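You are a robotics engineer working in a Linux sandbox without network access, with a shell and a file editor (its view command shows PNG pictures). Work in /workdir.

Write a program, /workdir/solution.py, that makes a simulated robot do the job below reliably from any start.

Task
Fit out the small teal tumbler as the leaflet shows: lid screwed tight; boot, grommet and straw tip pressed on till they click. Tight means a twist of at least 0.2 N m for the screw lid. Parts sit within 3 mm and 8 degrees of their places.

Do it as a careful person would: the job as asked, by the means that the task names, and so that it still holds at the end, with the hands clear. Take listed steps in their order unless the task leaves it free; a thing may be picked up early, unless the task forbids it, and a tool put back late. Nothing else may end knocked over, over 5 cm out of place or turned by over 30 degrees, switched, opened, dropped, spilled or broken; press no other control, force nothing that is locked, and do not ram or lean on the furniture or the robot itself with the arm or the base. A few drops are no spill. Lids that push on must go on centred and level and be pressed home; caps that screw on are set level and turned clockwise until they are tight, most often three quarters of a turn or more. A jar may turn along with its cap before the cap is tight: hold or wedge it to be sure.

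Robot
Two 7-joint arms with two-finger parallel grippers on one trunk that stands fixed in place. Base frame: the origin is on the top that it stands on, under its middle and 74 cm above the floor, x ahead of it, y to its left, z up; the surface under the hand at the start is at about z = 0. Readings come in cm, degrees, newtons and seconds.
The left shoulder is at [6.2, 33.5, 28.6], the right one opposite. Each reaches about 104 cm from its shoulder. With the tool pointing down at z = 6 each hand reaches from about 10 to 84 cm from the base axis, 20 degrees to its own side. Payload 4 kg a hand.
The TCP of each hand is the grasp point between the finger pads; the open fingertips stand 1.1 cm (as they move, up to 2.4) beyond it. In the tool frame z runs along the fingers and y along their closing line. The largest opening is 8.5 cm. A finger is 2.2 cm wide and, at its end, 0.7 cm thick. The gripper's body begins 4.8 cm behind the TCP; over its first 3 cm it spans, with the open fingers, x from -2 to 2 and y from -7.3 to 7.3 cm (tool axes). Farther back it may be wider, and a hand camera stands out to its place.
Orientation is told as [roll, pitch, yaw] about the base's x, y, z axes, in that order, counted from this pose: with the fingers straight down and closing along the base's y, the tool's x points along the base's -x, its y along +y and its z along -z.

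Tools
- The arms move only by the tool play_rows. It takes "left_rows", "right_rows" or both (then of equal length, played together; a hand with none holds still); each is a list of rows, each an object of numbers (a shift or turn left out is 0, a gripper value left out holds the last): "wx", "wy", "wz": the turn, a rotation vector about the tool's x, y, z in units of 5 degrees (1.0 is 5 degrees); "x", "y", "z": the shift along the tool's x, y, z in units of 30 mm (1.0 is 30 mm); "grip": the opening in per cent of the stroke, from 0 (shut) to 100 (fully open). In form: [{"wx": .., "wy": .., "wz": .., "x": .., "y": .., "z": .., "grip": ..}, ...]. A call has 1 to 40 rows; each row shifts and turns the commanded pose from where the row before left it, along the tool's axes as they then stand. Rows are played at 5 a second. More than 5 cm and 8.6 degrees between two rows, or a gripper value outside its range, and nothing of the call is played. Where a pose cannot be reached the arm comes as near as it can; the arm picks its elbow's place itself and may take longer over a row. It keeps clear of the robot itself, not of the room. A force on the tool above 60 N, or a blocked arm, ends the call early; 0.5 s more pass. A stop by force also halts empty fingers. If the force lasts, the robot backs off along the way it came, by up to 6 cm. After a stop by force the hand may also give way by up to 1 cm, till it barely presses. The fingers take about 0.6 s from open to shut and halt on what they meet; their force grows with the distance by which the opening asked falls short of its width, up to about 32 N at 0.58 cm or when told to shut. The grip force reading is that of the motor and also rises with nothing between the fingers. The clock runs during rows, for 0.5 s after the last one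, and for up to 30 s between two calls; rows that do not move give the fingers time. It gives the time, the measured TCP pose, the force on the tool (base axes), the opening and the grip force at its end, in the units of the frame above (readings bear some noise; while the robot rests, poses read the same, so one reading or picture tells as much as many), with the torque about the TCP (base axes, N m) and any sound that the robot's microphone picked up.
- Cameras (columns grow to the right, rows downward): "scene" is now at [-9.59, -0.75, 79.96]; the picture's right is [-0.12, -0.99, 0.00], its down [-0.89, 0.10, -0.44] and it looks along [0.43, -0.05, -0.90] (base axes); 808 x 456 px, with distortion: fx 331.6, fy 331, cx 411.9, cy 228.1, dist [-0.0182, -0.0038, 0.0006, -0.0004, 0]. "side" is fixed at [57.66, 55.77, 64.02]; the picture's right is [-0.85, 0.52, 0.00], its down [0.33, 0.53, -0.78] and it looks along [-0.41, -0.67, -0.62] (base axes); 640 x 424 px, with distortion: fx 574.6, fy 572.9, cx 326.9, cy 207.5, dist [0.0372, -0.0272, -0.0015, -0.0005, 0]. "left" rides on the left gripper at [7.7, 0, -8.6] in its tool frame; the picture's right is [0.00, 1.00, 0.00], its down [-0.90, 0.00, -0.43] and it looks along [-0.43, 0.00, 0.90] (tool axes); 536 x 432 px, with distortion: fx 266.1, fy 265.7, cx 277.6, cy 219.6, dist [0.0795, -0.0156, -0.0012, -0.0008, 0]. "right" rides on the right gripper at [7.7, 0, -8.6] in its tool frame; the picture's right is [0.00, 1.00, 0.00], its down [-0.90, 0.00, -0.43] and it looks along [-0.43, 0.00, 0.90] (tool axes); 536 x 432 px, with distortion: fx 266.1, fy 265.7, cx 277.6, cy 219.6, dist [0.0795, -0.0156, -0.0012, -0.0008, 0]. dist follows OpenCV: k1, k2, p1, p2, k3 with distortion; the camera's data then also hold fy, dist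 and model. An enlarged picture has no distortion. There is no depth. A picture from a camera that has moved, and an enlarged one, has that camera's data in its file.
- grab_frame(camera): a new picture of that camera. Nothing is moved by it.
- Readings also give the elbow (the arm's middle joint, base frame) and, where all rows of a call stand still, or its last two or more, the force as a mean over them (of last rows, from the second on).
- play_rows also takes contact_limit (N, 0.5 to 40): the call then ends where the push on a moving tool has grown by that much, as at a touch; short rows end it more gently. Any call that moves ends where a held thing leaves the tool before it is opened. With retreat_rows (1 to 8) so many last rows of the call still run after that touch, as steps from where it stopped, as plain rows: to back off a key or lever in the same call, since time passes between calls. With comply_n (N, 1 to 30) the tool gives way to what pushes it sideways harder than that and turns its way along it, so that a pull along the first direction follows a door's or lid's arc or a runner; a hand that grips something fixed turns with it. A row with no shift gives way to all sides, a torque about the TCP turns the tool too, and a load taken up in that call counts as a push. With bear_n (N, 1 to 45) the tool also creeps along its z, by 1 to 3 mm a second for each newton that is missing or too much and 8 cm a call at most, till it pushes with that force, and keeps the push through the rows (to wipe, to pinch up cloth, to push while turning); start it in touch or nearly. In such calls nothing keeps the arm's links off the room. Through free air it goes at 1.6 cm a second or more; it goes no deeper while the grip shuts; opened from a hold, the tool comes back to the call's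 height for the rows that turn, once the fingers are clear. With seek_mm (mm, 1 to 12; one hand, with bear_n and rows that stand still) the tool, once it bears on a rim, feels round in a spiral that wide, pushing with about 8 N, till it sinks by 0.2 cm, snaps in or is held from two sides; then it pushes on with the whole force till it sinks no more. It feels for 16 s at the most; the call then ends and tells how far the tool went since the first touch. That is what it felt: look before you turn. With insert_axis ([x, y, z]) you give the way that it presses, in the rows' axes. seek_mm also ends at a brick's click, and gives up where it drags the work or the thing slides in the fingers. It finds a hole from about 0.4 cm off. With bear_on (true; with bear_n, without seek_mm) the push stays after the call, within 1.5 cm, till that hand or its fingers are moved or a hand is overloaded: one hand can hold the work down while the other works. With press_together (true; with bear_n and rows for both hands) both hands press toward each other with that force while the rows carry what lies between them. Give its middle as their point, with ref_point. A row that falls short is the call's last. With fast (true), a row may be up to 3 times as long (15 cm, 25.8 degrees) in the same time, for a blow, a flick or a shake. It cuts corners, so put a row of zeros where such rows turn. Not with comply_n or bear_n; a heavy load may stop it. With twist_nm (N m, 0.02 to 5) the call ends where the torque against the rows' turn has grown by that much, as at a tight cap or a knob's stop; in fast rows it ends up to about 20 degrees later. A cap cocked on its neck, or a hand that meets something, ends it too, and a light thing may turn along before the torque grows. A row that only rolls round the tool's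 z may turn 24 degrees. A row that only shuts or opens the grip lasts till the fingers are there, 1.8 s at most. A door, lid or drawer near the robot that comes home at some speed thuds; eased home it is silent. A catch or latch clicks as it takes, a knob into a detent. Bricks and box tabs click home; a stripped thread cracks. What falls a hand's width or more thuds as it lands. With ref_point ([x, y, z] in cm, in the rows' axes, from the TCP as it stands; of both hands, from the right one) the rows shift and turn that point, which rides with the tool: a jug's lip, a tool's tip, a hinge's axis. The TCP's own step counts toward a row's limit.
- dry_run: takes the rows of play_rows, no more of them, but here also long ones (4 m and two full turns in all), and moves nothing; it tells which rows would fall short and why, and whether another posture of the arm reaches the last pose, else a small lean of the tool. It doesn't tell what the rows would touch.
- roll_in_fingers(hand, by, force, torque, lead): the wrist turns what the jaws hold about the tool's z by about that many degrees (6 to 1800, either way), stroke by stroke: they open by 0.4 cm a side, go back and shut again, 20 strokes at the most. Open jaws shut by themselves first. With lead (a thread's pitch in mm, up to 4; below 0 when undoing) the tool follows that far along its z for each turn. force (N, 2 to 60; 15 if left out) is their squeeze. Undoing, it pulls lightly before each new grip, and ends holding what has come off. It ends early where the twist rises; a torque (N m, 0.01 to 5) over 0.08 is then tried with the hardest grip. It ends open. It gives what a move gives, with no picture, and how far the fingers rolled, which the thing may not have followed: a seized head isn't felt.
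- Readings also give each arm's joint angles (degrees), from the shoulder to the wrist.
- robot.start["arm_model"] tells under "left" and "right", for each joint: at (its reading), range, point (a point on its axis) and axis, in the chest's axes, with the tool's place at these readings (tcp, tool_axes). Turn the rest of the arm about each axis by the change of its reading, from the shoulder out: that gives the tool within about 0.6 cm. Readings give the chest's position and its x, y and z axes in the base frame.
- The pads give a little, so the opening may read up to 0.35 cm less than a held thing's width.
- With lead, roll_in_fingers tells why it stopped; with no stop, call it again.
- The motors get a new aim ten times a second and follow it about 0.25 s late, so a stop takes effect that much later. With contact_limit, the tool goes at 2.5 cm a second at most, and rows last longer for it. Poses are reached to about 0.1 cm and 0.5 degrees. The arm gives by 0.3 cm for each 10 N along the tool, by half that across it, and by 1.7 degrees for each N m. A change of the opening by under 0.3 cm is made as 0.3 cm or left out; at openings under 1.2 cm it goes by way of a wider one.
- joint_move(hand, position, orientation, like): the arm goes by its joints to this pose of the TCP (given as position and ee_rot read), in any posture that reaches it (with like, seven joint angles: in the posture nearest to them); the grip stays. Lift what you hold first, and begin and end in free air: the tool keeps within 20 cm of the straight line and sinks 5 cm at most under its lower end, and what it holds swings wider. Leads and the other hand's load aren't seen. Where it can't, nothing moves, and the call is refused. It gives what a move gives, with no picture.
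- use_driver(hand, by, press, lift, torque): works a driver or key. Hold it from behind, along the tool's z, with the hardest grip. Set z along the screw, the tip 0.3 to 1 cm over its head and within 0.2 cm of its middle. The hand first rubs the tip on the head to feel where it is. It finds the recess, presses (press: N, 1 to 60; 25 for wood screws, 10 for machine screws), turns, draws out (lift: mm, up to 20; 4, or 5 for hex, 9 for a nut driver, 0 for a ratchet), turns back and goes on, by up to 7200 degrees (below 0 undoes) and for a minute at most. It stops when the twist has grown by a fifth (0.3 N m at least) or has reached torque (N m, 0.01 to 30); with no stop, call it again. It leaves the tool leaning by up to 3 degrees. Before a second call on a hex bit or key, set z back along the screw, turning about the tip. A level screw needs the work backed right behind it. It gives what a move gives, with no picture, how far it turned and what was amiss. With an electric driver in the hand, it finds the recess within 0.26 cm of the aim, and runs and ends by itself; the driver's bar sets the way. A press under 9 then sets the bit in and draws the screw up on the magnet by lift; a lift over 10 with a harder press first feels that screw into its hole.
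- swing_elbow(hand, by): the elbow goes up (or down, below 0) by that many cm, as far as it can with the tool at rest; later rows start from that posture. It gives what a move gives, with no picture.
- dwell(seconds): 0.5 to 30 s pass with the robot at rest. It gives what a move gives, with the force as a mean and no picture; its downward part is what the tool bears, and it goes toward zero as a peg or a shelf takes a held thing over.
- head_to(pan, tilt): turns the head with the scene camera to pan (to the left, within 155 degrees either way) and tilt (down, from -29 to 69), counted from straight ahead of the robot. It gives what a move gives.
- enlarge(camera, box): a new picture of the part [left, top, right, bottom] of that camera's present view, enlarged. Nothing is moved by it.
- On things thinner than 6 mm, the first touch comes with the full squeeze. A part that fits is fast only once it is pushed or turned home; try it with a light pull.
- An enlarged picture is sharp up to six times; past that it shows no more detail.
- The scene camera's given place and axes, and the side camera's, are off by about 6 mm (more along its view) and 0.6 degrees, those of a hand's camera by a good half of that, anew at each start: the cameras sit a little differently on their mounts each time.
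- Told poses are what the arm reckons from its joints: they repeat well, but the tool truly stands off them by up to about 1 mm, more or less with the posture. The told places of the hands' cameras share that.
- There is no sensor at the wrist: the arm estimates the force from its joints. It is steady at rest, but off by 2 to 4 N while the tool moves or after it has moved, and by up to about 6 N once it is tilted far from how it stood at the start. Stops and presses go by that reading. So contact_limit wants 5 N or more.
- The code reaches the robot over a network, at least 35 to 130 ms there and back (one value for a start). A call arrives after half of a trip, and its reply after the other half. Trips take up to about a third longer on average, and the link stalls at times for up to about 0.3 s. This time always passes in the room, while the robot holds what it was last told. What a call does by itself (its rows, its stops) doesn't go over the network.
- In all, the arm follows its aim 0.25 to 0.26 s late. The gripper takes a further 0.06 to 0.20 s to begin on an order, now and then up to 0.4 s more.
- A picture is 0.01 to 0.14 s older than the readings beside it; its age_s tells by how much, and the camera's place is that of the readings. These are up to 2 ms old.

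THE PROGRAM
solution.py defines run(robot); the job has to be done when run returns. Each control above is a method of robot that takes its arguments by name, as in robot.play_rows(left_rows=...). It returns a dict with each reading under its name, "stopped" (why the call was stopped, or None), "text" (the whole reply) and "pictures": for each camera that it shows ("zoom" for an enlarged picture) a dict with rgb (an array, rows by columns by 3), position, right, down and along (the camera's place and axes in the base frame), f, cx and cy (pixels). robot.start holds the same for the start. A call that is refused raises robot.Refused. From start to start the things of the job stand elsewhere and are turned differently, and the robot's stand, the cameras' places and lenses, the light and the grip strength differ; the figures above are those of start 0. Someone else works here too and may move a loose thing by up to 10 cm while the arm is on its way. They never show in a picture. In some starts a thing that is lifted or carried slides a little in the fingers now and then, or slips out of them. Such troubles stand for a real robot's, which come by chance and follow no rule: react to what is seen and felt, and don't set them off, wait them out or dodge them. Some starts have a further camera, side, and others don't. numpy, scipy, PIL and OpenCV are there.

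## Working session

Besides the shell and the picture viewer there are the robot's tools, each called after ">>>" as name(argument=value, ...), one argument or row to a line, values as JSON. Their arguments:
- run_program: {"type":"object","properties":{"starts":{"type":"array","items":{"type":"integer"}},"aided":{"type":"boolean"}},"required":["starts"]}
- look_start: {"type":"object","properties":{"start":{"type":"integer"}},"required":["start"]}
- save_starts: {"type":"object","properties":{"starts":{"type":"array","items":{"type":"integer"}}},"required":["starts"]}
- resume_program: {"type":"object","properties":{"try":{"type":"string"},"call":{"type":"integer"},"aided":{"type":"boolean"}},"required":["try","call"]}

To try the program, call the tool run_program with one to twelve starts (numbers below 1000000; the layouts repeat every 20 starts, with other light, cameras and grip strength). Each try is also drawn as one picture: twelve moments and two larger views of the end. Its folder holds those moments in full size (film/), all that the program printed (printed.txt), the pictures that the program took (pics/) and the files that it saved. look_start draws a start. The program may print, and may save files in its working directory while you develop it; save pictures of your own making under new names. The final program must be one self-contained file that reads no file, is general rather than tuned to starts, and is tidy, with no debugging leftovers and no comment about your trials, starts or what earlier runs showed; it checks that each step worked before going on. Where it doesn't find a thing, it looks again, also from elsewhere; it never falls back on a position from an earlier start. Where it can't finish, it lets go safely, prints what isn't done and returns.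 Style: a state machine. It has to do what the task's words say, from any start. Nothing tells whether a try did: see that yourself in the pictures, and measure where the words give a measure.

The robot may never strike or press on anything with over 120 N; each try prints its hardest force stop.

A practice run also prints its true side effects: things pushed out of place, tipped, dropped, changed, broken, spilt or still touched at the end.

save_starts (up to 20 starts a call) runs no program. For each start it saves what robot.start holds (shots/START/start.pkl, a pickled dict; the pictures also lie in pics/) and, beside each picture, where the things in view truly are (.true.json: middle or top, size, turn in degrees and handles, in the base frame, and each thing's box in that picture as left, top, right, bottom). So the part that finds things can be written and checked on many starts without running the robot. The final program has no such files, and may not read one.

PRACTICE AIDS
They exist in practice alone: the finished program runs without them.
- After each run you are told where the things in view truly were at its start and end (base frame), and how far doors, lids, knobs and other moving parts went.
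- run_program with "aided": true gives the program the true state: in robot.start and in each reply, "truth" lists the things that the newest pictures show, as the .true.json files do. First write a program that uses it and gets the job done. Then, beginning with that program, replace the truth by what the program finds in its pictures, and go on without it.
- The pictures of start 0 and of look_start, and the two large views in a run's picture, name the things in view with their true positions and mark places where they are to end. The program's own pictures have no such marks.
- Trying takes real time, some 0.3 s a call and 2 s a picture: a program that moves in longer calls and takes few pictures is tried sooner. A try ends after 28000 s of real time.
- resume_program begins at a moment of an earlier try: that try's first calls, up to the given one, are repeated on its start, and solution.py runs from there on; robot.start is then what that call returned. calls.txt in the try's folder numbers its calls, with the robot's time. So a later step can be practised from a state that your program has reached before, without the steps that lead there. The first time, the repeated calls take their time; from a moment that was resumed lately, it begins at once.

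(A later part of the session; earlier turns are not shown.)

```bash
cd /workdir; cat src/50_arm.py src/60_plans.py
```

```text
# --------------------------------------------------------------------------- moving

class Link:
    """The robot, with its newest readings."""

    def __init__(self, robot):
        self.robot = robot
        self.readings = dict(robot.start)
        self.clicks = 0

    def call(self, control, **arguments):
        try:
            reply = getattr(self.robot, control)(**arguments)
        except self.robot.Refused as refusal:
            raise Trouble(f'{control} was refused: {refusal}') from None
        self.readings.update(reply)
        self.clicks += any('heard' in line and ('snap' in line or 'click' in line)
                           for line in reply['text'].splitlines())
        return reply


class Camera:
    """One of the robot's cameras, with its colour cast and the error of its mount."""

    def __init__(self, link, name):
        self.link, self.name = link, name
        picture = link.call('grab_frame', camera=name)['pictures'][name]
        self.focal, self.middle = picture['f'], np.array([picture['cx'], picture['cy']])
        self.size = np.array(np.shape(picture['rgb'])[1::-1]) - 1
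        self.cast = colour_cast(picture['rgb'])
        self.first_place = told_camera(picture)
        self.error = np.eye(4)

    def look(self, place, points, zoom, screens=()):
        """A view that holds the points, enlarged by zoom at most, from the camera's present place."""
        local = carry(inv(place), np.asarray(points, float))
        pixels = np.clip(self.middle + self.focal * local[:, :2] / np.maximum(local[:, 2:], 1.), 0, self.size)
        low, high = pixels.min(0), pixels.max(0)
        span = self.size * np.clip(np.max((high - low) / self.size), 1 / zoom, 1)
        corner = np.clip((low + high - span) / 2, 0, self.size - span)
        box = [int(value) for value in (*corner, *corner + span)]
        picture = self.link.call('enlarge', camera=self.name, box=box)['pictures']['zoom']
        return View(picture, told_camera(picture) @ self.error, self.cast, screens)


def around(points, margin):
    """The points with a margin on every side."""
    return (np.reshape(points, (-1, 1, 3)) + margin * np.r_[np.eye(3), -np.eye(3)]).reshape(-1, 3)


class Arm:
    """One arm: its readings, what it carries, and the moves it can make."""

    def __init__(self, link, side, room):
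        self.link, self.side, self.room = link, side, room
        self.other = None
        self.aim = self.pose            # the commanded pose
        self.part = None                # what the fingers hold ...
        self.hold = None                # ... its pose in the tool frame ...
        self.grasp = None               # ... and how it was taken
        self.camera = self.mount = None
        self.chance = np.random.default_rng(1)

    def reading(self, name):
        return np.array(self.link.readings[f'{self.side}_{name}'])

    @property
    def pose(self):
        pose = shift(*self.reading('position'))
        pose[:3, :3] = Rotation.from_euler('xyz', self.reading('ee_rot'), degrees=True).as_matrix()
        return pose @ HANG

    @property
    def joints(self):
        return wrap(self.reading('joint angles'))

    @property
    def opening(self):
        return float(self.reading('opening'))

    # ---- looking

    def calibrate(self):
        """Finds how the hand camera truly sits, from the finger pads at three openings."""
        self.camera = Camera(self.link, self.side)
        self.mount = inv(self.pose) @ self.camera.first_place
        pads = {}
        for opening in (1.5, 5., STROKE):
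            edges = pad_edges(self.grip(opening)).moved(self.pose)
            corners = around(carry(edges.pose, edges.starts), 0.9)
            pads[self.camera.look(self.pose @ self.mount, corners, 3.)] = [edges]
        camera = next(iter(pads)).camera
        fit = Fit(pads, np.eye(4), list(pads), camera, (.3, .3, .35, .3, .3, .3)).search().polish().polish()
        if fit.score > 0.6:
            self.camera.error = inv(camera) @ inv(fit.pose) @ camera

    def fingers(self):
        return moved(finger_blocks(self.opening), self.pose)

    def look(self, points, zoom=3.):
        return self.camera.look(self.pose @ self.mount, points, zoom, self.fingers() + self.other.fingers())

    def load(self):
        """The held part's bodies as they are now."""
        squash = np.diag([1., min(1., self.opening / self.grasp.width) if self.part.soft else 1., 1., 1.])
        return moved(self.part.bodies, self.pose @ squash @ self.hold)

    def holds(self):
        """Do the fingers feel the part between them?"""
        least = self.grasp.width * (0.5 if self.part.soft else 0.7) - 0.1
        return least < self.opening < self.grasp.width + 0.55

    def see_hold(self, view, play=(.15, .08, .01)):
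        """Measures how the part sits in the fingers: nearly as before, unless it is seen to have slid."""
        axes = self.pose @ shift(z=fingertip(self.opening) - 0.6)
        steady, slid = (Fit(self.load(), np.eye(4), [view], axes, slack).search().polish()
                        for slack in ((*play, 1., 1., 2.), (.6, .15, .7, 5., 12., 8.)))
        fit = slid if slid.score > steady.score + 0.08 else steady
        if fit.score < 0.4:
            raise Trouble(f'the {self.part.name} is not seen in the fingers')
        self.hold = inv(self.pose) @ fit.pose @ self.pose @ self.hold

    def load_points(self):
        return around(carry(self.pose @ self.hold, self.part.hull), 0.8)

    # ---- planning

    def tool_balls(self, opening=None):
        """The hand with its load, or the empty hand at the given opening."""
        if opening is not None:
            return hand_balls(opening)
        balls = hand_balls(self.opening)
        if self.part:
            balls = np.concatenate([balls, place_balls(self.hold, self.part.balls)])
        return balls

    def body_balls(self):
        return np.concatenate([place_balls(self.pose, self.tool_balls()),
                               link_balls(self.side, self.joints)])

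    def link_gap(self, joints, solids):
        return gap_to_solids(link_balls(self.side, joints), solids + self.room.trunk(self.side))

    def postures(self, poses, solids):
        """For each run of tool poses (n x m x 4 x 4): the best joints at its first pose, and
        the cost of going through it with that swing of the elbow."""
        joints = inverse(self.side, poses[:, :, None], SWINGS)
        cost = strain(joints).max(1) + ((SWINGS - 20) / 60) ** 2
        cost[np.abs(np.diff(joints, axis=1)).max((1, 3), initial=0) > 100] = np.inf
        cost += np.maximum(0, 4 - self.link_gap(joints, solids).min(1)) ** 4 / 16
        best = np.argmin(cost, 1)
        rows = np.arange(len(poses))
        return joints[rows, 0, best], cost[rows, best]

    def gaps(self, joints, solids):
        """How far the arm and its load keep from everything, in each posture."""
        tool = place_balls(forward(self.side, joints)[2], self.tool_balls())
        whole = np.concatenate([tool, link_balls(self.side, joints)], -2)
        return np.min([gap_to_solids(tool, solids + self.room.trunk()),
                       self.link_gap(joints, solids),
                       gap_to_balls(whole, self.other.body_balls()) - 1.], 0)

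    def route(self, goal):
        """Postures that lead to the goal with room to spare."""
        solids, start = self.room.solids(), self.joints
        ends = self.gaps(np.array([start, goal]), solids)

        def clear(stops, margin):
            way = np.concatenate([np.linspace(a, b, int(np.abs(b - a).max() / 2.5) + 2)
                                  for a, b in zip(stops, stops[1:])])
            tips = forward(self.side, way)[2][:, :3, 3]
            from_ends = norm(tips[:, None] - tips[[0, -1]], axis=-1)
            wanted = np.minimum(margin, np.min(ends - 0.3 + margin / 20 * from_ends, 1))
            return np.all(self.gaps(way, solids) >= wanted)

        def raised(joints, by):
            tool = shift(z=by) @ forward(self.side, joints)[2]
            choice = inverse(self.side, tool, SWINGS)
            return choice[np.argmin(np.abs(choice - joints).sum(1) + strain(choice))]

        plain = [[]]
        for by in (4, 9, 15, 24):
            a, b = raised(start, by), raised(goal, by)
            plain += [[a], [b], [a, b]]
        plain += [[a, self.rest_joints(), b], [self.rest_joints()]]
        first, last = raised(start, 4), raised(goal, 4)
        odd = [[first, (first + last) / 2 + self.chance.normal(0, spread, 7), last] for spread in range(10, 110)]
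        for detours, margin in ((plain, 3.), (plain, 2.), (odd, 2.), (plain, 1.), (odd, 1.)) if ends[1] > -1 else ():
            for detour in detours:
                if all(np.isfinite(strain(q)) for q in detour) and clear([start] + detour + [goal], margin):
                    return detour + [goal]
        raise Trouble(f'the {self.side} arm finds no free way')

    def rest_joints(self):
        tool = shift(34, 45 * SIDES[self.side], 47) @ turn('z', 180) @ HANG
        return inverse(self.side, tool, np.array(10.))

    # ---- acting

    def travel(self, joints, pose=None):
        """Goes by the joints to a posture in free air; pose is the tool's exact pose there."""
        stops = [self.joints] + self.route(joints)
        way = [a + (b - a) * t for a, b in zip(stops, stops[1:])
               for t in np.linspace(0, 1, int(np.abs(b - a).max() / 45) + 2)[1:]]
        for index, posture in enumerate(way):
            last = index == len(way) - 1 and pose is not None
            self.aim = pose if last else forward(self.side, posture)[2]
            with warnings.catch_warnings():
                warnings.simplefilter('ignore')
                angles = Rotation.from_matrix((self.aim @ HANG)[:3, :3]).as_euler('xyz', degrees=True)
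            reply = self.link.call('joint_move', hand=self.side, position=self.aim[:3, 3].tolist(),
                                   orientation=angles.tolist(), like=posture.tolist())
            if reply['stopped']:
                self.aim = self.pose
                raise Trouble(f'the {self.side} arm was stopped: {reply["stopped"]}')

    def rest(self):
        if norm(self.pose[:3, 3] - forward(self.side, self.rest_joints())[2][:3, 3]) > 3:
            self.travel(self.rest_joints())

    def play(self, rows, **options):
        return self.link.call('play_rows', **{f'{self.side}_rows': rows}, **options)

    def glide(self, goal, step=2.5, angle=7., **options):
        """Moves the tool in a straight line. Returns the last reply."""
        change = inv(self.aim) @ goal
        twist = Rotation.from_matrix(change[:3, :3]).as_rotvec()
        count = int(max(norm(change[:3, 3]) / step,
                        np.degrees(norm(twist)) / angle)) + 1
        rows = []
        for k in range(count):
            along = Rotation.from_rotvec(-twist * k / count).apply(change[:3, 3]) / count / 3
            values = np.concatenate([along, np.degrees(twist) / count / 5])
            rows.append(dict(zip(('x', 'y', 'z', 'wx', 'wy', 'wz'), values.tolist())))
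        rows.append({'x': 0.})
        for first in range(0, len(rows), 40):
            reply = self.play(rows[first:first + 40], **options)
            if reply['stopped'] or 'out of reach' in reply['text']:
                self.aim = self.pose
                return reply
        self.aim = goal
        return reply

    def grip(self, opening):
        """Opens or shuts the fingers. Returns the opening that they come to."""
        self.play([{'grip': float(np.clip(opening / STROKE * 100, 0, 100))}])
        return self.opening

    def feel(self, goal, step, limit=6.):
        """Moves toward the goal till something holds the tool up twice over. Tells whether it did."""
        while True:
            before = self.pose[:3, 3]
            if not self.glide(goal, step=step, contact_limit=limit)['stopped']:
                return False
            if norm(self.pose[:3, 3] - before) < 0.12:
                return True

    def move(self, goal, **options):
        """Like glide, but the goal has to be reached."""
        reply = self.glide(goal, **options)
        if norm(self.pose[:3, 3] - goal[:3, 3]) > 0.6:
            raise Trouble(f'the {self.side} hand fell short: {reply["stopped"] or "out of reach"}')

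    def poise(self, goal, point):
        """Comes down on a goal so that a point of the tool is truly over its aim.

        Returns the shift by which the aims have to lie aside for that."""
        aside = np.zeros(2)
        for height in (0.5, 0.25, 0.):
            self.move(shift(*aside, height) @ goal)
            aside += 0.7 * (carry(goal, point[None]) - carry(self.pose, point[None]))[0, :2]
        return shift(*aside)

    def take(self, part, grasp, hold):
        """Shuts the fingers on a part."""
        self.part, self.grasp, self.hold = part, grasp, hold
        self.grip(0)
        if not self.holds():
            self.let_go()
            raise Trouble(f'the fingers missed the {part.name}')

    def let_go(self):
        self.part = None
        self.grip(self.grasp.opening)

    def back_off(self, distance):
        """Draws the hand back along its fingers."""
        self.glide(self.aim @ shift(z=-distance), step=1.5)


# --------------------------------------------------------------------------- planning

SPINS = np.arange(0., 360., 15.)
HANDLE_HEADING = 235.       # toward the robot, where it keeps out of a steadying hand's way
HOVER = 4.5                 # the height from which a part is lined up
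STROKE_ANGLE = 240.         # of one turn of the wrist on the lid


def tightness(gap, least, wanted):
    """A cost that grows as a gap shrinks from wanted to least, and forbids less."""
    return np.where(gap < least, np.inf, 3 * np.maximum(0, (wanted - gap) / (wanted - least)) ** 2)


def best_way(arm, runs, costs, solids, travel=1 / 300):
    """The cheapest of some runs of tool poses: its index, first joints and cost."""
    index = np.flatnonzero(np.isfinite(costs))
    if not len(index):
        return None, None, np.inf
    joints, cost = arm.postures(runs[index], solids)
    cost = cost + costs[index] + travel * np.abs(joints - arm.joints).max(1)
    best = np.argmin(cost)
    return index[best], joints[best], cost[best]


def plan_look(room, arms, point, heights=(7.5, 11., 16.)):
    """The arm, joints and tool pose for a look down on a point."""
    solids = room.solids()
    leans = np.concatenate([np.eye(4)[None], turn('z', SPINS[::3]) @ turn('y', 25)])
    tools = shift(*point) @ pairs(pairs(leans, shift(z=heights)), turn('z', SPINS[::2])) @ HANG
    costs = tightness(gap_to_solids(place_balls(tools, hand_balls(STROKE)), solids + room.trunk()), 1.5, 4.)
    costs += between(tools[:, :3, 2], -UP) / 15 + norm(tools[:, :3, 3] - point, axis=1) / 4
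    ways = [(arm, *best_way(arm, tools[:, None], costs, solids)) for arm in arms]
    arm, index, joints, cost = min(ways, key=lambda way: way[3])
    if not np.isfinite(cost):
        raise Trouble('no hand can look there')
    return arm, joints, tools[index]


def headings(room, part):
    """The turns about the vertical at which the part may go on, and their costs."""
    if part.name == 'handle':
        return SPINS, (wrap(SPINS - HANDLE_HEADING) / 45) ** 2
    if part.name == 'daisy':
        return azimuth(room.named['handle'].pose[:3, 0]) + SPINS[::4], np.zeros(6)
    return SPINS, np.zeros(len(SPINS))


def socket(room, part):
    """The pose of the part's place, and the height above it at which the part enters."""
    if part.name == 'boot':
        return shift(*room.free_spot(4.5, [part])), 0.5
    place = shift(*room.named['boot'].pose[:3, 3]) @ shift(z=part.seat)
    return place, max(other.heights(other.pose).max() for other in room.fitted()) - place[2, 3]


def plan_place(room, arm, part, grasp, hold, place, entry):
    """How an arm that holds the part so can put it on: hovering pose, joints and cost."""
    solids = room.solids(room.fitted() + [part])
    spins, costs = headings(room, part)
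    seated = place @ turn('z', spins)
    runs = shift(z=[entry + HOVER, 0.]) @ (seated @ inv(hold))[:, None]
    gap = gap_to_solids(place_balls(runs, hand_balls(grasp.opening)), solids + room.trunk()).min(1)
    if part.name == 'handle':
        gap = np.minimum(gap, gap_to_solids(place_balls(seated, part.balls), solids))
    index, joints, cost = best_way(arm, runs, costs + tightness(gap, 0.3, 2.), solids)
    return (None, None, cost) if index is None else (runs[index, 0], joints, cost)


def ways_to_take(room, arms, part):
    """Every free way to take the part where it lies, cheapest first."""
    neighbours = [part] + ([room.post] if part.name == 'handle' and part.in_holder() else [])
    if room.fitted() and part.middle()[2] > room.post.heights(room.post.pose).max():
        neighbours += room.fitted()
    solids = room.solids(neighbours)
    near = [solid for solid in solids + room.trunk() if solid.distance(part.middle()) < 40]
    surface = np.column_stack([part.hull, np.zeros(len(part.hull))])[::len(part.hull) // 150 + 1]
    ways = []
    for pose in (part.pose @ flip for flip in part.ways_up()):
        for grasp in part.grasps:
            lean = between((pose @ grasp.tools)[:, :3, 2], -UP)
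            index = np.flatnonzero(lean < 62)
            if not len(index):
                continue
            grips, wide = grasp.tools[index], hand_balls(grasp.opening)
            back = fingertip(grasp.opening) + 1.5 - carry(inv(grips), surface[:, :3])[..., 2].min(1)
            runs = (pose @ grips)[:, None] @ shift(z=-np.outer(back, [1, .5, .2, 0]))
            gap = np.minimum(gap_to_solids(place_balls(runs, wide), near).min(1),
                             gap_to_solids(place_balls(runs[:, -1], hand_balls(grasp.width)), near))
            costs = grasp.costs[index] + 6 * ~grasp.fits[index] + (lean[index] / 30) ** 2 + tightness(gap, 0.05, 1.)
            costs[gap_to_balls(place_balls(grips, wide), surface) < 0.1] = np.inf
            free = np.flatnonzero(np.isfinite(costs))
            for arm in arms if len(free) else ():
                joints, cost = arm.postures(runs[free][:, ::3], solids)
                cost = cost + costs[free] + np.abs(joints - arm.joints).max(1) / 300
                ways += [SimpleNamespace(arm=arm, grasp=grasp, pose=pose, grip=grips[k], fits=grasp.fits[index[k]],
                                         start=runs[k, 0], joints=q, cost=c)
                         for k, q, c in zip(free, joints, cost) if c < 40]
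    return sorted(ways, key=lambda way: way.cost)


def plan_pick(room, arms, part, doubts):
    """The best way to take the part so that it can go on, at once or by a change of hands.

    doubts lists the ways that have failed."""
    place, entry = socket(room, part)
    best, least = None, np.inf
    for way in ways_to_take(room, arms, part)[:120]:
        if way.cost >= least - 0.3:
            break
        hold = inv(way.grip)
        cost = way.cost + 3 * sum(norm(way.start - other.start) < 1.5 for other in doubts)
        if way.fits:
            cost += plan_place(room, way.arm, part, way.grasp, hold, place, entry)[2]
        elif best is None or best.fits or cost + 1 < best.cost:
            takes = ways_to_take_over(room, way.arm, part, way.grasp, hold)
            cost += takes[0].cost if takes else np.inf
        else:
            continue
        if cost < least:
            best, least = way, cost
    return best


def ways_to_take_over(room, giver, part, held_by, hold):
    """The grasps by which the other hand can take the part from the giver and put it on."""
    place, entry = socket(room, part)
    hands = [place_balls(inv(hold), hand_balls(opening)) for opening in (held_by.width, held_by.opening)]
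    ways = []
    for flip in part.ways_up():
        for grasp in (grasp for grasp in part.grasps if grasp.fits.any()):
            grips = grasp.tools[grasp.fits]
            runs = (flip @ grips)[:, None] @ shift(z=[-3., -1.5, 0.])
            shut = place_balls(flip @ grips, hand_balls(grasp.width))
            gap = np.min([gap_to_balls(place_balls(runs, hand_balls(grasp.opening)), hands[0]).min(1),
                          gap_to_balls(shut, hands[0]), gap_to_balls(shut, hands[1])], 0)
            costs = grasp.costs[grasp.fits] + tightness(gap, 0.05, 0.8)
            ways += [SimpleNamespace(grasp=grasp, flip=flip, grip=grip, cost=cost)
                     for grip, cost in zip(grips, costs) if np.isfinite(cost)]
    ways = sorted(ways, key=lambda way: way.cost)[:12]
    for way in ways:
        way.cost += plan_place(room, giver.other, part, way.grasp, inv(way.grip), place, entry)[2]
    return sorted((way for way in ways if np.isfinite(way.cost)), key=lambda way: way.cost)


def plan_meeting(room, giver, standoff):
    """Where two hands can meet over the table, and how the second one takes the part."""
    taker, part, solids = giver.other, giver.part, room.solids()
    chance = np.random.default_rng(2)
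    poses = shift(*chance.uniform((27, -12, 14), (40, 12, 32), (5000, 3)).T)
    poses[:, :3, :3] = Rotation.from_quat(chance.normal(size=(5000, 4))).as_matrix()
    poses = poses @ shift(*-part.centre)
    plans = []
    for way in ways_to_take_over(room, giver, part, giver.grasp, giver.hold)[:6]:
        runs = {giver: poses[:, None] @ inv(giver.hold) @ shift(z=[0., -6.]),
                taker: poses[:, None] @ way.flip @ way.grip @ shift(z=[-standoff, 0.])}
        likely = np.flatnonzero(np.all([(run[:, 0, 2, 2] < 0.2) & (run[:, 0, 1, 2] * SIDES[arm.side] < 0.1)
                                        for arm, run in runs.items()], 0))
        cost = way.cost + poses[likely, 2, 3] / 15 + between(runs[taker][likely, 0, :3, 2], -UP) / 60
        joints = {}
        for arm, run in runs.items():
            joints[arm], more = arm.postures(run[likely], solids)
            cost = cost + more + np.abs(joints[arm] - arm.joints).max(1) / 300
        for k in np.argsort(cost)[:20]:
            hands = [place_balls(runs[arm][likely[k]], arm.tool_balls(None if arm is giver else STROKE)) for arm in runs]
            links = [link_balls(arm.side, joints[arm][k]) for arm in runs]
            gap = min(*(gap_to_solids(hand, solids + room.trunk()).min() for hand in hands),
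                      gap_to_balls(*links) - 2, *(gap_to_balls(hands[i], links[1 - i]).min() - 2 for i in (0, 1)))
            plans.append(SimpleNamespace(way=way, cost=cost[k] + tightness(gap, 2., 5.),
                                         poses={arm: runs[arm][likely[k], 0] for arm in runs},
                                         joints={arm: joints[arm][k] for arm in runs}))
    plan = min(plans, key=lambda plan: plan.cost, default=None)
    return plan if plan and np.isfinite(plan.cost) else None


def lid_grips(room, sweep):
    """Runs of tool poses that come down on the lid and turn it clockwise, and their gaps."""
    lid = room.named['lid']
    grips = shift(*lid.pose[:3, 3]) @ turn('z', SPINS) @ shift(z=0.6 + fingertip(lid.grasps[0].width)) @ HANG
    runs = grips[:, None] @ np.concatenate([shift(z=[-3.5]), turn('z', np.linspace(0, sweep, int(sweep / 40) + 2))])
    solids = room.solids(room.fitted() + [lid]) + room.trunk()
    return runs, gap_to_solids(place_balls(runs, hand_balls(lid.grasps[0].opening)), solids).min(1)


def plan_turn(room, arms, sweep):
    """The arm, joints and tool pose from which the lid can be turned that far."""
    runs, gap = lid_grips(room, sweep)
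    solids = room.solids(room.fitted())
    ways = [(arm, *best_way(arm, runs, tightness(gap, 0.5, 2.), solids)) for arm in arms]
    arm, index, joints, cost = min(ways, key=lambda way: way[3])
    return (arm, joints, runs[index, 0]) if np.isfinite(cost) else None


def plan_tightening(room, arms, sweep):
    """One hand round the tumbler's body and the other on its lid, clear of each other."""
    lid, handle = room.named['lid'], room.named['handle']
    solids = room.solids(room.fitted() + [lid])
    clasps = pairs(pairs(shift(z=[5.5, 7., 8.5]), turn('z', np.arange(-110., 111., 10.))), turn('y', [55., 62., 70., 80.]))
    clasps = shift(*room.named['boot'].pose[:3, 3]) @ pairs(clasps, turn('z', [0., 180.])) @ HANG @ shift(z=-0.9)
    clasps = clasps[:, None] @ shift(z=[-7., -3.5, 0.])
    hands = place_balls(clasps, hand_balls(7.8))
    costs = tightness(gap_to_solids(hands, solids + room.trunk() + handle.solids()[1:]).min(1), 0.6, 2.5)
    costs += tightness(gap_to_solids(hands[:, -1], [solid for part in (room.named['boot'], handle, lid)
                                                    for solid in part.solids()]), 0.3, 1.)
    free = np.flatnonzero(np.isfinite(costs))
    twists, gap = lid_grips(room, sweep)
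    turning = place_balls(twists, hand_balls(lid.grasps[0].opening))
    plans = []
    for holder in arms if len(free) else ():
        joints, cost = holder.postures(clasps[free], solids)
        twist_joints, twist_cost = holder.other.postures(twists, solids)
        links = link_balls(holder.other.side, twist_joints)
        for k in np.argsort(cost + costs[free])[:25]:
            body = np.concatenate([hands[free[k], -1], link_balls(holder.side, joints[k])])
            between_arms = np.minimum(gap_to_balls(turning, body).min(1), gap_to_balls(links, body) - 2)
            total = cost[k] + costs[free[k]] + twist_cost + tightness(gap, 0.5, 2.) + tightness(between_arms, 0.8, 3.)
            j = np.argmin(total)
            plans.append(SimpleNamespace(holder=holder, clasp=clasps[free[k]], clasp_joints=joints[k],
                                         twist=twists[j], twist_joints=twist_joints[j], cost=total[j]))
    plan = min(plans, key=lambda plan: plan.cost, default=None)
    return plan if plan and np.isfinite(plan.cost) else None
```

```bash
cd /workdir; sed -n 1,400p src/70_job.py
```

```text
# --------------------------------------------------------------------------- the job

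State = enum.Enum('State', 'PREPARE SURVEY SEARCH NEXT INSPECT PICK HAND_OVER LINE_UP INSERT PRESS '
                           'STRAIGHTEN RUN_DOWN TIGHTEN CHECK LAY_DOWN RECOVER FINISH GIVE_UP END')
PATIENCE = 9                # troubles with one part before the job is given up
LID_START = 0.45            # how far above its place the lid sits on the thread's start
PECKS = [(0, 0), (.14, 0), (-.14, 0), (0, .14), (0, -.14)]      # tried in turn where a part catches
TWISTS = (0.3, 0.45)        # N m, with a margin over the 0.2 that the lid needs


class Job:
    """The state machine. Each state is a method that returns the next state."""

    def __init__(self, robot):
        self.link, self.room = Link(robot), Room()
        self.arms = [Arm(self.link, side, self.room) for side in SIDES]
        self.arms[0].other, self.arms[1].other = self.arms[::-1]
        self.state = State.PREPARE
        self.scene = None
        self.part = self.room.parts[0]      # the part in work ...
        self.arm = self.arms[0]             # ... and the arm that works on it
        self.place = None                   # where the lined-up part is to go
        self.entry = 0.                     # how far above that it enters, and ...
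        self.mouth = np.zeros(2)            # ... how far aside
        self.pinches = 0
        self.clicks = 0                     # clicks heard before this part came near its place
        self.tight = False
        self.troubles = 0
        self.doubts = []

    def run(self):
        while self.state is not State.END:
            try:
                self.state = getattr(self, self.state.name.lower())()
            except Trouble as trouble:
                print(f'{self.part.name}: {trouble}')
                self.troubles += 1
                if self.state in (State.GIVE_UP, State.FINISH):
                    self.state = State.END
                else:
                    self.state = State.GIVE_UP if self.troubles > PATIENCE else State.RECOVER
        left = [part.name for part in self.room.parts if not part.fitted]
        print('Not done: ' + ', '.join(left) if left else 'The tumbler is fitted out.')

    # ---- getting to know the table

    def prepare(self):
        self.link.call('head_to', pan=0, tilt=64)
        self.scene = Camera(self.link, 'scene')
        for arm in self.arms:
            arm.rest()
        for arm in self.arms:
            arm.calibrate()
        return State.SURVEY

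    def scene_view(self, x, y, reach):
        return self.scene.look(self.scene.first_place, around(np.array([x, y, 2.]), reach), 6.)

    def survey(self):
        """Finds what is missing with the scene camera."""
        room = self.room
        for arm in self.arms:
            arm.rest()
        whole = self.scene.look(self.scene.first_place, [(10, 55, 0), (10, -55, 0), (80, 0, 32)], 6.)
        if any(thing.pose is None for thing in room.fixtures):
            room.find_fixtures(whole)
        room.register(whole)
        self.scene.error = inv(self.scene.first_place) @ whole.camera
        views = [self.scene_view(29, y, np.array([19, 30, 0])) for y in (21, -21)]
        if room.fitted() and not room.find_cup(views):
            raise Trouble('the tumbler is not seen standing')
        held = [arm.part for arm in self.arms]
        room.survey(views, [part for part in room.parts if not part.fitted and part not in held])
        return State.NEXT

    def search(self):
        """Looks for the part from above, all over the table, with the hand cameras."""
        for x, y in ((24, 0), (24, 22), (24, -22), (42, 0), (42, 24), (42, -24), (28, 42), (28, -42), (14, 12), (14, -12)):
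            arm = self.look_down(np.array([x, y, 0.]), (17., 22., 28.))
            view = arm.look(around(np.array([x, y, 0.]), 13.))
            fit = self.room.look_for(self.part, [view], self.part.rests)
            if fit and fit.merit > 0.45:
                self.room.note(self.part, fit.pose)
                return State.INSPECT
        self.room.mistakes.clear()
        raise Trouble('it is nowhere to be seen')

    def look_down(self, point, heights=(7.5, 11., 16.)):
        arm, joints, tool = plan_look(self.room, self.arms, point, heights)
        arm.other.rest()
        arm.travel(joints, tool)
        return arm

    def next(self):
        left = [part for part in self.room.parts if not part.fitted]
        if not left:
            return State.FINISH
        if left[0] is not self.part:
            self.part, self.troubles, self.pinches, self.doubts = left[0], 0, 0, []
        if self.arm.part:
            return State.LINE_UP
        return State.SEARCH if self.part.pose is None else State.INSPECT

    def inspect(self):
        """Measures from above how the part lies."""
        room, part = self.room, self.part
        middle = part.middle()
        self.arm = arm = self.look_down(np.r_[middle[:2], part.heights(part.pose).max()])
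        arm.grip(STROKE)
        wide = arm.look(around(middle, part.radius + 6))
        room.review(wide, middle, [part])
        for reach in (2. + part.radius / 2, 13.):
            fit = room.look_for(part, [wide], part.rests, (middle, reach), count=6)
            if fit and fit.merit > 0.45:
                break
        else:
            room.mistakes.append((part, middle))
            part.pose = None
            raise Trouble('it is not where it was seen')
        room.note(part, room.settled(part, fit))
        if part.name == 'boot' and self.boot_is_ready():
            part.pose, part.fitted = upright(part.pose, 0.), True
            return State.NEXT
        return State.PICK

    def boot_is_ready(self):
        """Does the boot stand on the table, with room to work all round?"""
        boot = self.part
        x, y, z = spot = boot.pose[:3, 3]
        level = between(boot.pose[:3, 2], UP) < 5 and abs(z) < 0.5
        return level and 15 < x < 38 and abs(y) < 22 and self.room.crowding(spot, 3., [boot]) < 0.5

    # ---- taking a part

    def pick(self):
        room, part = self.room, self.part
        way = plan_pick(room, self.arms, part, self.doubts)
        if way is None:
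            raise Trouble('no hand can take it')
        self.doubts.append(way)
        self.arm = arm = way.arm
        arm.other.rest()
        arm.grip(way.grasp.opening)
        arm.travel(way.joints, way.start)
        view = arm.look(around(carry(way.pose, part.hull), 1.))
        fit = refit(part, way.pose, [view], at_rest(way.pose, .3), room.screens([part]), 2000)
        if fit.merit < 0.35:
            raise Trouble('it has moved')
        tool = fit.pose @ way.grip
        part.pose = fit.pose
        arm.move(tool @ shift(z=-norm(way.start[:3, 3] - tool[:3, 3])))
        arm.move(tool, step=0.5, contact_limit=7)
        arm.take(part, way.grasp, inv(arm.pose) @ fit.pose)
        lift = self.way_out(arm)
        part.pose = None
        arm.move(shift(*lift) @ arm.aim, step=0.5, contact_limit=15)
        if not arm.holds():
            raise Trouble('it slipped out of the fingers')
        return State.LINE_UP if way.fits else State.HAND_OVER

    def way_out(self, arm):
        """The lift that keeps the part and the hand farthest from their neighbours."""
        lifts = np.concatenate([[4 * UP], spin(np.tile([1.5, 4.], (8, 1)), np.arange(8) * np.pi / 4)])
        if arm.part.in_holder():
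            return lifts[0]
        steps = shift(*np.moveaxis(lifts[:, None] * np.array([.3, .6, 1.])[:, None], -1, 0))
        gaps = gap_to_solids(place_balls(steps @ arm.pose, arm.tool_balls()), self.room.solids([arm.part]))
        return lifts[np.argmax(np.minimum(gaps, 1.).mean(1) + 0.1 * (lifts[:, 0] ** 2 + lifts[:, 1] ** 2 == 0))]

    def hand_over(self):
        """The other hand takes the part by its top."""
        giver, taker, part = self.arm, self.arm.other, self.part
        giver.see_hold(giver.look(giver.load_points()))
        plan = plan_meeting(self.room, giver, 5.)
        if plan is None:
            return State.LAY_DOWN
        giver.travel(plan.joints[giver], plan.poses[giver])
        taker.grip(plan.way.grasp.opening)
        taker.travel(plan.joints[taker], plan.poses[taker])
        if not giver.holds():
            raise Trouble('it slipped out of the fingers')
        giver.see_hold(taker.look(giver.load_points()), (.25, .25, .25))
        pose = giver.pose @ giver.hold @ plan.way.flip
        taker.move(pose @ plan.way.grip @ shift(z=-3))
        taker.move(pose @ plan.way.grip, step=0.5, contact_limit=8)
        taker.take(part, plan.way.grasp, inv(taker.pose) @ pose)
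        self.arm = taker
        giver.let_go()
        giver.back_off(6)
        return State.LINE_UP

    # ---- putting it on

    def line_up(self):
        """Brings the part over its place, and corrects for what the camera shows."""
        room, arm, part = self.room, self.arm, self.part
        arm.other.rest()
        self.place, self.entry = socket(room, part)
        hover, joints, cost = plan_place(room, arm, part, arm.grasp, arm.hold, self.place, self.entry)
        if not np.isfinite(cost) or between(arm.hold[:3, 2], -UP) > 40:
            return State.HAND_OVER
        self.place = self.place @ turn('z', azimuth((hover @ arm.hold)[:3, 0]))
        self.clicks = self.link.clicks
        arm.travel(joints, hover)
        self.mouth = np.zeros(2)
        for gap in (HOVER, 1.2):
            arm.move(self.tool_over(self.entry + gap))
            if not arm.holds():
                raise Trouble('it slipped out of the fingers')
            mouth = around(self.place[:3, 3] + (self.entry - 0.5) * UP, 3.8)
            view = arm.look(np.r_[mouth, arm.load_points()] if gap == HOVER or part.top < 5 else mouth, 5.)
            arm.see_hold(view)
            if room.fitted():
                self.see_place(view, arm.load(), 0.6 if gap == HOVER else 0.15)
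        return State.INSERT

    def tool_over(self, height):
        """The tool's pose that holds the part level at that height over its place."""
        hold = self.arm.hold
        aside = self.mouth * np.clip(height - self.entry + 2, 0, 1)
        return shift(*aside, height) @ self.place @ inv(levelled(hold, hold[:3, 3], 1.5))

    def see_cup(self, view, screens, slack):
        """Corrects the tumbler's place by a hand camera's view."""
        room = self.room
        cup = room.cup()
        axes = shift(*cup.pose[:2, 3], min(cup.heights(cup.pose).max(), 14.))
        screens = screens + [body for part in room.fitted()[6:] for body in part.figure()]
        fit = Fit(cup.bodies, cup.pose, [view], axes, (slack, slack, .01, .03, .03, 15 * slack), screens).search().polish()
        if fit.score < 0.4:
            raise Trouble('the tumbler is not where it was')
        room.move_cup(shift(*fit.step[:2]) @ cup.pose @ turn('z', np.degrees(fit.step[5])))
        self.place[:2, 3] = room.named['boot'].pose[:2, 3]

    def see_lean(self, view, parts, screens):
        """Measures how the straw, with the tip if that is among the parts, leans in the grommet."""
        axes = shift(*self.room.named['grommet'].middle())
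        fit = Fit([body for part in parts for body in part.figure()], np.eye(4), [view], axes,
                  (.02, .02, .01, 3., 3., 0.), screens + self.room.screens(parts)).search().polish()
        for part in parts if fit.score > 0.5 else ():
            part.pose = fit.pose @ part.pose

    def see_place(self, view, screens, slack):
        self.see_cup(view, screens, slack)
        straw = self.room.named['straw']
        if straw.fitted:
            self.see_lean(view, [straw], screens)
            self.mouth = carry(straw.pose, straw.top * UP[None])[0, :2] - self.place[:2, 3]

    def height(self):
        """How far the held part is above its place."""
        return (self.arm.pose @ self.arm.hold)[2, 3] - self.place[2, 3]

    def clicked(self):
        return self.link.clicks > self.clicks

    def insert(self):
        """Lowers the part till it bears, and presses a push fit home."""
        arm, part = self.arm, self.part
        first_touch = LID_START if part.name == 'lid' else 0.5 if part.click is not None else 0.
        for offset in PECKS:
            peck = shift(*arm.aim[:2, :2] @ offset)
            aside = peck @ arm.poise(peck @ self.tool_over(self.entry + 0.4), arm.hold[:3, 3])
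            for height, step in ((self.entry - 1., 0.2), (first_touch + 0.7, 0.5), (-0.5, 0.2)):
                if not 0 <= height < 0.6 and height < self.height() and arm.feel(aside @ self.tool_over(height), step):
                    break
            if not arm.holds():
                raise Trouble('it slipped out of the fingers')
            if self.height() < first_touch + 0.35 and part.click is not None:
                self.push(arm, 24.)
            if self.clicked() or self.height() < (first_touch + 0.35 if part.click is None else 0.3):
                break
        else:
            raise Trouble('it does not go in')
        part.pose = shift(*self.mouth * (part.name == 'tip'), first_touch * (not self.clicked())) @ self.place
        arm.let_go()
        arm.glide(shift(z=max(4., self.entry + 2) if part.top < 10 else 4.) @ arm.aim, step=1.)
        return State.INSPECT if part.name == 'boot' else State.CHECK

    def push(self, arm, most):
        """Presses down in small steps till the click comes."""
        for _ in range(14):
            if self.clicked() or arm.reading('force')[2] > most:
                break
            arm.glide(shift(z=-0.12) @ arm.aim)

    def press(self):
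        """Presses a push fit home with the fingertips on its top."""
        arm, part = self.arm, self.part
        opening = max(0., 2 * part.click - PAD_THICKNESS)
        tools = shift(*part.pose[:3, 3]) @ shift(z=part.top + fingertip(opening)) @ turn('z', SPINS) @ HANG
        runs = shift(z=[2., -1.]) @ tools[:, None]
        index, joints, _ = best_way(arm, runs, 0 * SPINS, self.room.solids(self.room.fitted() + [part]), 1 / 50)
        if index is None:
            raise Trouble('no hand can press it')
        arm.grip(opening)
        arm.travel(joints, runs[index, 0])
        arm.glide(runs[index, 1], step=0.2, contact_limit=6)
        self.push(arm, 36.)
        arm.move(runs[index, 0])
        if not self.clicked():
            raise Trouble('it does not click')
        part.pose = shift(*part.pose[:2, 3], self.place[2, 3])
        return State.CHECK

    def check(self):
        """Looks whether the part sits as it should."""
        room, part = self.room, self.part
        top = max(part.heights(part.pose).max(), self.place[2, 3] + self.entry)
        self.arm = arm = self.look_down(np.r_[part.pose[:2, 3], top], (5., 8., 12.))
        view = arm.look(around(np.r_[part.pose[:2, 3], top - 2], 6.5 if part.name in ('handle', 'daisy') else 4.5))
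        before = self.place[:2, 3].copy()
        self.see_cup(view, part.figure(), 0.3)
        part.pose = shift(*self.place[:2, 3] - before) @ part.pose
        stem = {'straw': [part], 'tip': [room.named['straw'], part]}.get(part.name)
        if stem:
            self.see_lean(view, stem, [])
        close, loose = (refit(part, part.pose, [view], slack, room.screens([part]), 2000)
                        for slack in ((.03, .03, .3, .5, .5, 10.), (.4, .4, .4, 8., 8., 10.)))
        fit = loose if loose.merit > close.merit + 0.1 else close
        if fit.merit < 0.35:
            part.pose = None
            raise Trouble('it is not seen in its place')
        part.pose = fit.pose
        fault = self.fault(part)
        if fault:
            raise Trouble(fault)
        if part.click is not None and not self.clicked():
            return State.PRESS
        if part.name == 'lid' and not self.tight:
            return State.RUN_DOWN if part.pose[2, 3] > self.place[2, 3] + 0.2 else State.TIGHTEN
        part.pose = shift(z=self.place[2, 3] - part.pose[2, 3]) @ part.pose
        if not stem:
            part.pose = upright(shift(*self.place[:3, 3] - part.pose[:3, 3]) @ part.pose, self.place[2, 3])
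        elif self.pinches < 3 and between(stem[0].pose[:3, 2], UP) > (1.2 if self.pinches or part is stem[0] else 0):
            return State.STRAIGHTEN
        part.fitted = True
        return State.NEXT

    def fault(self, part):
        """What is wrong with the way a part has come to sit on the tumbler, if anything."""
        offset = part.pose[:3, 3] - self.place[:3, 3]
        home = self.tight if part.name == 'lid' else part.click is None or self.clicked()
        if between(part.pose[:3, 2], UP) > 7.5:
            return 'it sits askew'
        if offset[2] > (0.28 if home else 0.8):
            return 'it sits too high'
        if norm(offset[:2]) > {'straw': 2., 'tip': 0.7}.get(part.name, 0.28):
            return 'it sits off centre'
        if part.name == 'daisy' and abs(wrap(azimuth((inv(self.room.named['handle'].pose) @ part.pose)[:3, 0]), 60)) > 5:
            return 'no petal points along the handle'
        return None

    def straighten(self):
        """Stands the straw upright by two pinches, crosswise and centred on the tumbler's axis."""
        room, arm, part = self.room, self.arm, self.part
        self.pinches += 1
        height = (17.9 if part.name == 'tip' else 15.6) + fingertip(1.)
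        tools = shift(*self.place[:2, 3], height) @ turn('z', SPINS) @ HANG
        runs = tools[:, None] @ np.array([shift(z=-5.), np.eye(4), turn('z', 90)])
        index, joints, _ = best_way(arm, runs, 0 * SPINS, room.solids(room.fitted() + [part]), 1 / 50)
        if index is None:
            raise Trouble('no hand can stand the straw upright')
        arm.grip(4.)
        arm.travel(joints, runs[index, 0])
        for tool in runs[index, 1:]:
            arm.move(shift(z=0.6) @ tool, step=1.)
            self.see_cup(arm.look(around(room.named['grommet'].middle(), 4.)), part.figure(), 0.15)
            tool[:2, 3] = self.place[:2, 3]
            arm.poise(tool, 1.5 * UP)
            arm.grip(0)
            arm.grip(4.)
        arm.back_off(5)
        for piece in (room.named['straw'], part):
            piece.pose = shift(*self.place[:2, 3], self.place[2, 3] + piece.seat - part.seat)
        return State.CHECK

    # ---- the lid

    def run_down(self, strokes=2, sweep=STROKE_ANGLE):
        """Screws the lid down, bearing on it; the tumbler turns along at the end."""
        room, lid = self.room, self.part
        for _ in range(strokes):
            way = plan_turn(room, self.arms, sweep)
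            if way is None:
                raise Trouble('no hand can turn it')
            arm, joints, start = way
            arm.other.rest()
            arm.grip(lid.grasps[0].opening)
            arm.travel(joints, start)
            self.onto_lid(arm)
            arm.take(lid, lid.grasps[0], inv(arm.pose) @ lid.pose)
            arm.play([{'wz': 2.}] * int(sweep / 10), bear_n=8)
            arm.aim = arm.pose
            lid.pose = shift(z=max(-LID_START / 2, self.place[2, 3] - lid.pose[2, 3])) @ lid.pose
            arm.let_go()
            arm.back_off(3.5)
        self.see_handle(arm)
        return State.TIGHTEN
```

```bash
cd /workdir; sed -n '401,$p' src/70_job.py; cat dev/harness.py
```

```text
    def onto_lid(self, arm):
        """Looks at the lid from just above it and comes down round it."""
        lid = self.part
        fit = refit(lid, lid.pose, [arm.look(around(lid.middle(), 4.))], (.4, .4, .05, .5, .5, 0.), tries=2000)
        if fit.merit < 0.35:
            raise Trouble('the tumbler is not where it was')
        change = shift(*fit.step[:2])
        lid.pose = change @ lid.pose
        self.room.move_cup(change @ self.room.cup().pose)
        goal = arm.aim @ shift(z=3.5)
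        goal[:2, 3] = lid.pose[:2, 3]
        arm.move(goal @ shift(z=-2.5))
        arm.move(goal, step=0.5, contact_limit=7)

    def see_handle(self, arm):
        """Finds where the handle points after the tumbler may have turned."""
        room, handle = self.room, self.room.named['handle']
        others = [body for part in room.fitted() + [self.part] if part is not handle for body in part.figure()]
        poses = shift(*handle.pose[:3, 3]) @ turn('z', np.arange(0., 360., 12.))
        for _ in range(3):
            arm.glide(shift(z=3) @ arm.aim)
            view = arm.look(around(handle.pose[:3, 3] - 2 * UP, 7.))
            fits = [Fit(handle.bodies[1:], pose, [view], shift(*pose[:3, 3]), (.05, .05, .05, .3, .3, 4.),
                        others + moved(handle.bodies[:1], pose)).search(100).polish() for pose in poses]
            best = max(fits, key=lambda fit: fit.score * min(fit.shown, 0.6))
            if best.score > 0.5 and best.shown > 0.25:
                handle.pose = upright(best.pose, handle.pose[2, 3])
                return
            arm.move(arm.aim @ turn('z', -100))
        raise Trouble('the handle is not in sight')

    def tighten(self):
        """One hand steadies the tumbler while the other twists the lid tight."""
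        room, lid, sweep = self.room, self.part, 48.
        plan = plan_tightening(room, self.arms, sweep)
        if plan is None:
            self.troubles += 1
            return State.GIVE_UP if self.troubles > PATIENCE else self.run_down(1, 70.)
        holder, turner = plan.holder, plan.holder.other
        holder.rest()
        turner.grip(lid.grasps[0].opening)
        turner.travel(plan.twist_joints, plan.twist[0])
        before = lid.pose[:3, 3]
        self.onto_lid(turner)
        clasp = shift(*lid.pose[:3, 3] - before) @ plan.clasp
        holder.grip(7.8)
        holder.travel(plan.clasp_joints, plan.clasp[0])
        holder.move(clasp[-1], step=0.5, contact_limit=8)
        if abs(holder.grip(0) - 5.7) > 0.5:
            raise Trouble('the steadying hand missed the tumbler')
        start = turner.aim
        for _ in range(12):
            turner.take(lid, lid.grasps[0], inv(turner.pose) @ lid.pose)
            self.tight = bool(turner.play([{'wz': 0.4}] * int(sweep / 2 - 6), twist_nm=TWISTS[0])['stopped'])
            if self.tight:
                turner.play([{'wz': 0.4}] * 6, twist_nm=TWISTS[1])
            turner.aim = turner.pose
            turner.let_go()
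            if self.tight:
                break
            turner.move(start)
        holder.grip(7.8)
        holder.back_off(7)
        turner.back_off(4)
        holder.rest()
        if not self.tight:
            raise Trouble('it does not get tight')
        lid.pose = shift(*lid.pose[:2, 3], self.place[2, 3])
        return State.CHECK

    # ---- when something has gone wrong

    def lay_down(self):
        """Puts the held part down at a free place, as it is held."""
        arm, part = self.arm, self.arm.part
        spot = self.room.free_spot(min(part.radius, 6.) + 2, [], (30., 18. * SIDES[arm.side]))
        tools = turn('z', SPINS) @ HANG
        held = carry(tools @ arm.hold, part.hull)
        lowest = np.minimum(held[..., 2].min(1), -fingertip(arm.opening) - 0.2)
        tools = shift(*(spot - np.column_stack([held[..., :2].mean(1), lowest])).T) @ tools
        runs = shift(z=[5., -0.3]) @ tools[:, None]
        solids = self.room.solids()
        gap = gap_to_solids(place_balls(shift(z=2.) @ tools, arm.tool_balls()), solids + self.room.trunk())
        index, joints, _ = best_way(arm, runs, tightness(gap, 0., 2.), solids)
        if index is None:
            raise Trouble('there is no place to put it down')
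        arm.other.rest()
        arm.travel(joints, runs[index, 0])
        arm.glide(runs[index, 1], step=0.25, contact_limit=6)
        part.pose = arm.pose @ arm.hold
        arm.let_go()
        arm.back_off(5)
        return State.INSPECT

    def recover(self):
        """Frees the hands, and looks at the table afresh."""
        for arm in self.arms:
            arm.aim = arm.pose
            if arm.part and not arm.holds():
                arm.part.pose, arm.part = None, None
            if not arm.part:
                arm.grip(max(arm.opening + 1.5, 3.))
        for arm in sorted(self.arms, key=lambda arm: arm.pose[2, 2], reverse=True):
            if arm.gaps(arm.joints, self.room.solids()) < 2:
                arm.back_off(4)
        if any(arm.camera is None for arm in self.arms):
            return State.PREPARE
        return State.SURVEY

    def finish(self):
        for arm in self.arms:
            arm.rest()
        return State.END

    def give_up(self):
        self.recover()
        if self.arm.part:
            self.lay_down()
        return State.FINISH


def run(robot):
    Job(robot).run()


# ======================================================================= dev harness
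import time as _time, traceback as _tb, sys as _sys, pickle as _pk, zlib as _z
np.set_printoptions(precision=2, suppress=True, linewidth=220)
_LOG = open('log.txt', 'w'); _T = {}; _J = []; _N = [0]; _LAST = {}
_NAME = dict(boot='silicone boot', tumbler='small teal tumbler', handle='ring handle', seal='seal ring', lid='screw lid', grommet='straw grommet', straw='drinking straw', daisy='daisy topper', tip='straw tip')
def _log(*a): print(*a, file=_LOG, flush=True)
_print = print
def print(*a, **k):
    if k: return _print(*a, **k)
    _log('!!', *a); _print(f'[{_N[0]}]', *a)
def _tr():
    names = dict.fromkeys([_NAME[_J[0].part.name], 'small teal tumbler'])
    return ' '.join(f"T{_T[n]['centre']}/{_T[n]['tilt']}" for n in names if n in _T and _T[n]['n'] == _N[0])
_RESUME = None; _STOP = None
def _table(job): return [job, job.link, job.room, *job.arms, *job.room.fixtures, *job.room.parts]
def _snap(job, name):
    objs = _table(job); ids = {id(o): k for k, o in enumerate(objs)}
    ids.update({id(g): ('g', i, k) for i, p in enumerate(job.room.parts) for k, g in enumerate(p.grasps)})
    class P(_pk.Pickler):
        def persistent_id(self, o):
            if isinstance(o, type) and globals().get(o.__name__) is o and o is not SimpleNamespace: return ('c', o.__name__)
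            if isinstance(o, State): return ('s', o.name)
            return ids.get(id(o))
    def dyn(o):
        if isinstance(o, Thing): return {k: v for k, v in vars(o).items() if k in ('pose', 'fitted', 'home')}
        if o is job.link: return dict(clicks=o.clicks, readings={k: v for k, v in o.readings.items() if k != 'pictures'})
        return {k: v for k, v in vars(o).items() if not (o is job.room and k in ('parts', 'named', 'boards', 'post', 'leaflet', 'fixtures'))}
    with open(f'state_{_N[0]:04d}_{name}.pkl', 'wb') as f: P(f).dump((_N[0], [dyn(o) for o in objs]))
def _restore(job, blob):
    import io; objs = _table(job)
    class U(_pk.Unpickler):
        def persistent_load(self, k):
            if isinstance(k, int): return objs[k]
            return globals()[k[1]] if k[0] == 'c' else State[k[1]] if k[0] == 's' else job.room.parts[k[1]].grasps[min(k[2], len(job.room.parts[k[1]].grasps) - 1)]
    _N[0], ds = U(io.BytesIO(blob)).load()
    for o, d in zip(objs, ds): vars(o).update(d)
_call = Link.call
def _c(self, control, **kw):
    r = _call(self, control, **kw); _N[0] += 1; _LAST['r'] = r
    for t in r.get('truth') or []:
        o = _T.get(t['name'])
        if o and t['name'] in _NAME.values() and norm(np.subtract(o['centre'], t['centre'])) > 1 and _J[0].part.name not in [k for k, v in _NAME.items() if v == t['name']]:
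            _log('   MOVED', t['name'], o['centre'], t['centre'], t['tilt'])
        _T[t['name']] = dict(t, n=_N[0])
    h = kw.get('hand') or ('left' if 'left_rows' in kw else 'right' if 'right_rows' in kw else None)
    ex = [l for l in r['text'].split('\n') if l and not l.startswith(('time', 'left_', 'right_', 'chest', 'head pan', 'left joints', 'right joints', 'stopped'))]
    if h:
        o = {k: v for k, v in kw.items() if 'rows' not in k and k not in ('hand', 'position', 'orientation', 'like')}
        rows = kw.get(h + '_rows'); g = f"grip{rows[0]['grip']*.085:.1f}" if rows and 'grip' in rows[0] else f'n{len(rows)}' if rows else 'joint'
        _log(f"  {_N[0]} {h[0]} {g} t={r['time']} p={r[h+'_position']} r={r[h+'_ee_rot']} F={r[h+'_force']} Mz={r[h+'_moment'][2]} w={r[h+'_opening']} {_tr()} {o or ''} {r['stopped'] or ''}", *ex)
    else: _log(f"  {_N[0]} {control} {kw.get('camera','')} {kw.get('box','')}")
    return r
Link.call = _c
def _err(part, pose):
    t = _T.get(_NAME[part.name])
    if not t or pose is None: return f'{part.name}: ' + ('none' if pose is None else f'{part.middle(pose)} tilt {between(pose[:3,2],UP):.0f}')
    return f"{part.name} at {part.middle(pose)} err {part.middle(pose)-t['centre']} tilt {between(pose[:3,2],UP):.1f}/{t['tilt']} age {_N[0]-t['n']}"
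_pol = Fit.polish; _FITS = []
def _p(self):
    _pol(self); f = _sys._getframe(1); name = f.f_code.co_name
    if name == 'refit': f = f.f_back; name = f.f_code.co_name + ':' + _sys._getframe(1).f_locals['thing'].name
    if not name.startswith(('<list', 'find', 'see_handle')): _log(f'     fit {name} score {self.score:.2f} shown {self.shown:.2f} step {self.step[:3]} {np.degrees(self.step[3:])}'); _draw(self, name)
    return self
Fit.polish = _p
def _draw(fit, name):
    for v in fit.views:
        if not hasattr(v, 'im'): v.im = v.rgb.astype(np.uint8)[..., ::-1].copy(); v.k = 0
        P, px, _, w = v.outline(fit.bodies_in(v), 5 / v.scale(fit.axes[:3, 3])); s = v.shows(P, fit.screens)
        for q in px[s]: cv2.circle(v.im, (int(round(q[0])), int(round(q[1]))), 1, ((0, 0, 255), (0, 255, 0), (255, 80, 0), (0, 220, 255))[v.k % 4], -1)
        v.k += 1; cv2.imwrite(f'fit_{v.n:04d}.jpg', v.im)
_look = Camera.look
def _l(self, *a, **k):
    v = _look(self, *a, **k); v.n = _N[0]
    _pk.dump(dict(camera=v.camera, cast=self.cast, f=v.focal, middle=v.middle, truth=dict(_T), fitted=[p.name for p in _J[0].room.fitted()], rgb=None, tools={a.side: (a.pose, a.opening, a.hold if a.part else None) for a in _J[0].arms},
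                  poses={t.name + str(i) * (t.name == 'board'): t.pose for i, t in enumerate(_J[0].room.fixtures + _J[0].room.parts)}), open(f'view_{v.n:04d}.pkl', 'wb'))
    return v
Camera.look = _l
_lf = Room.look_for
def _f(self, part, views, *a, **k):
    f = _lf(self, part, views, *a, **k); _log('     look_for', f'{f.merit:.2f} ' + _err(part, f.pose) if f else part.name + ' nothing')
    if f: _draw(f, '')
    return f
Room.look_for = _f
def _wrap(name):
    f = getattr(Job, name)
    def g(self, *a):
        if _STOP and eval(_STOP): return State.END
        t = _time.process_time(); _log(f'== {name} {self.part.name} [{_N[0]}]')
        if not a: _snap(self, name)
        try: return f(self, *a)
        finally:
            arm = self.arm; _log(f'   after {name} cpu {_time.process_time()-t:.1f}:', _err(self.part, arm.pose @ arm.hold if arm.part else self.part.pose))
    setattr(Job, name, g)
for _s in State:
    if _s is not State.END: _wrap(_s.name.lower())
_sp = Job.see_place
def _spl(self, *a):
    _sp(self, *a); arm = self.arm; top = self.room.fitted()[-1]
    _log('     held', _err(self.part, arm.pose @ arm.hold), '| top', _err(top, top.pose))
Job.see_place = _spl
def run(robot):
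    job = Job(robot); _J.append(job)
    if _RESUME: _restore(job, _z.decompress(__import__('base64').b64decode(_RESUME)))
    try: job.run()
    except Exception: _log(_tb.format_exc()); _print(_tb.format_exc()[-600:])
    _print(f'cpu {_time.process_time():.0f}')
```

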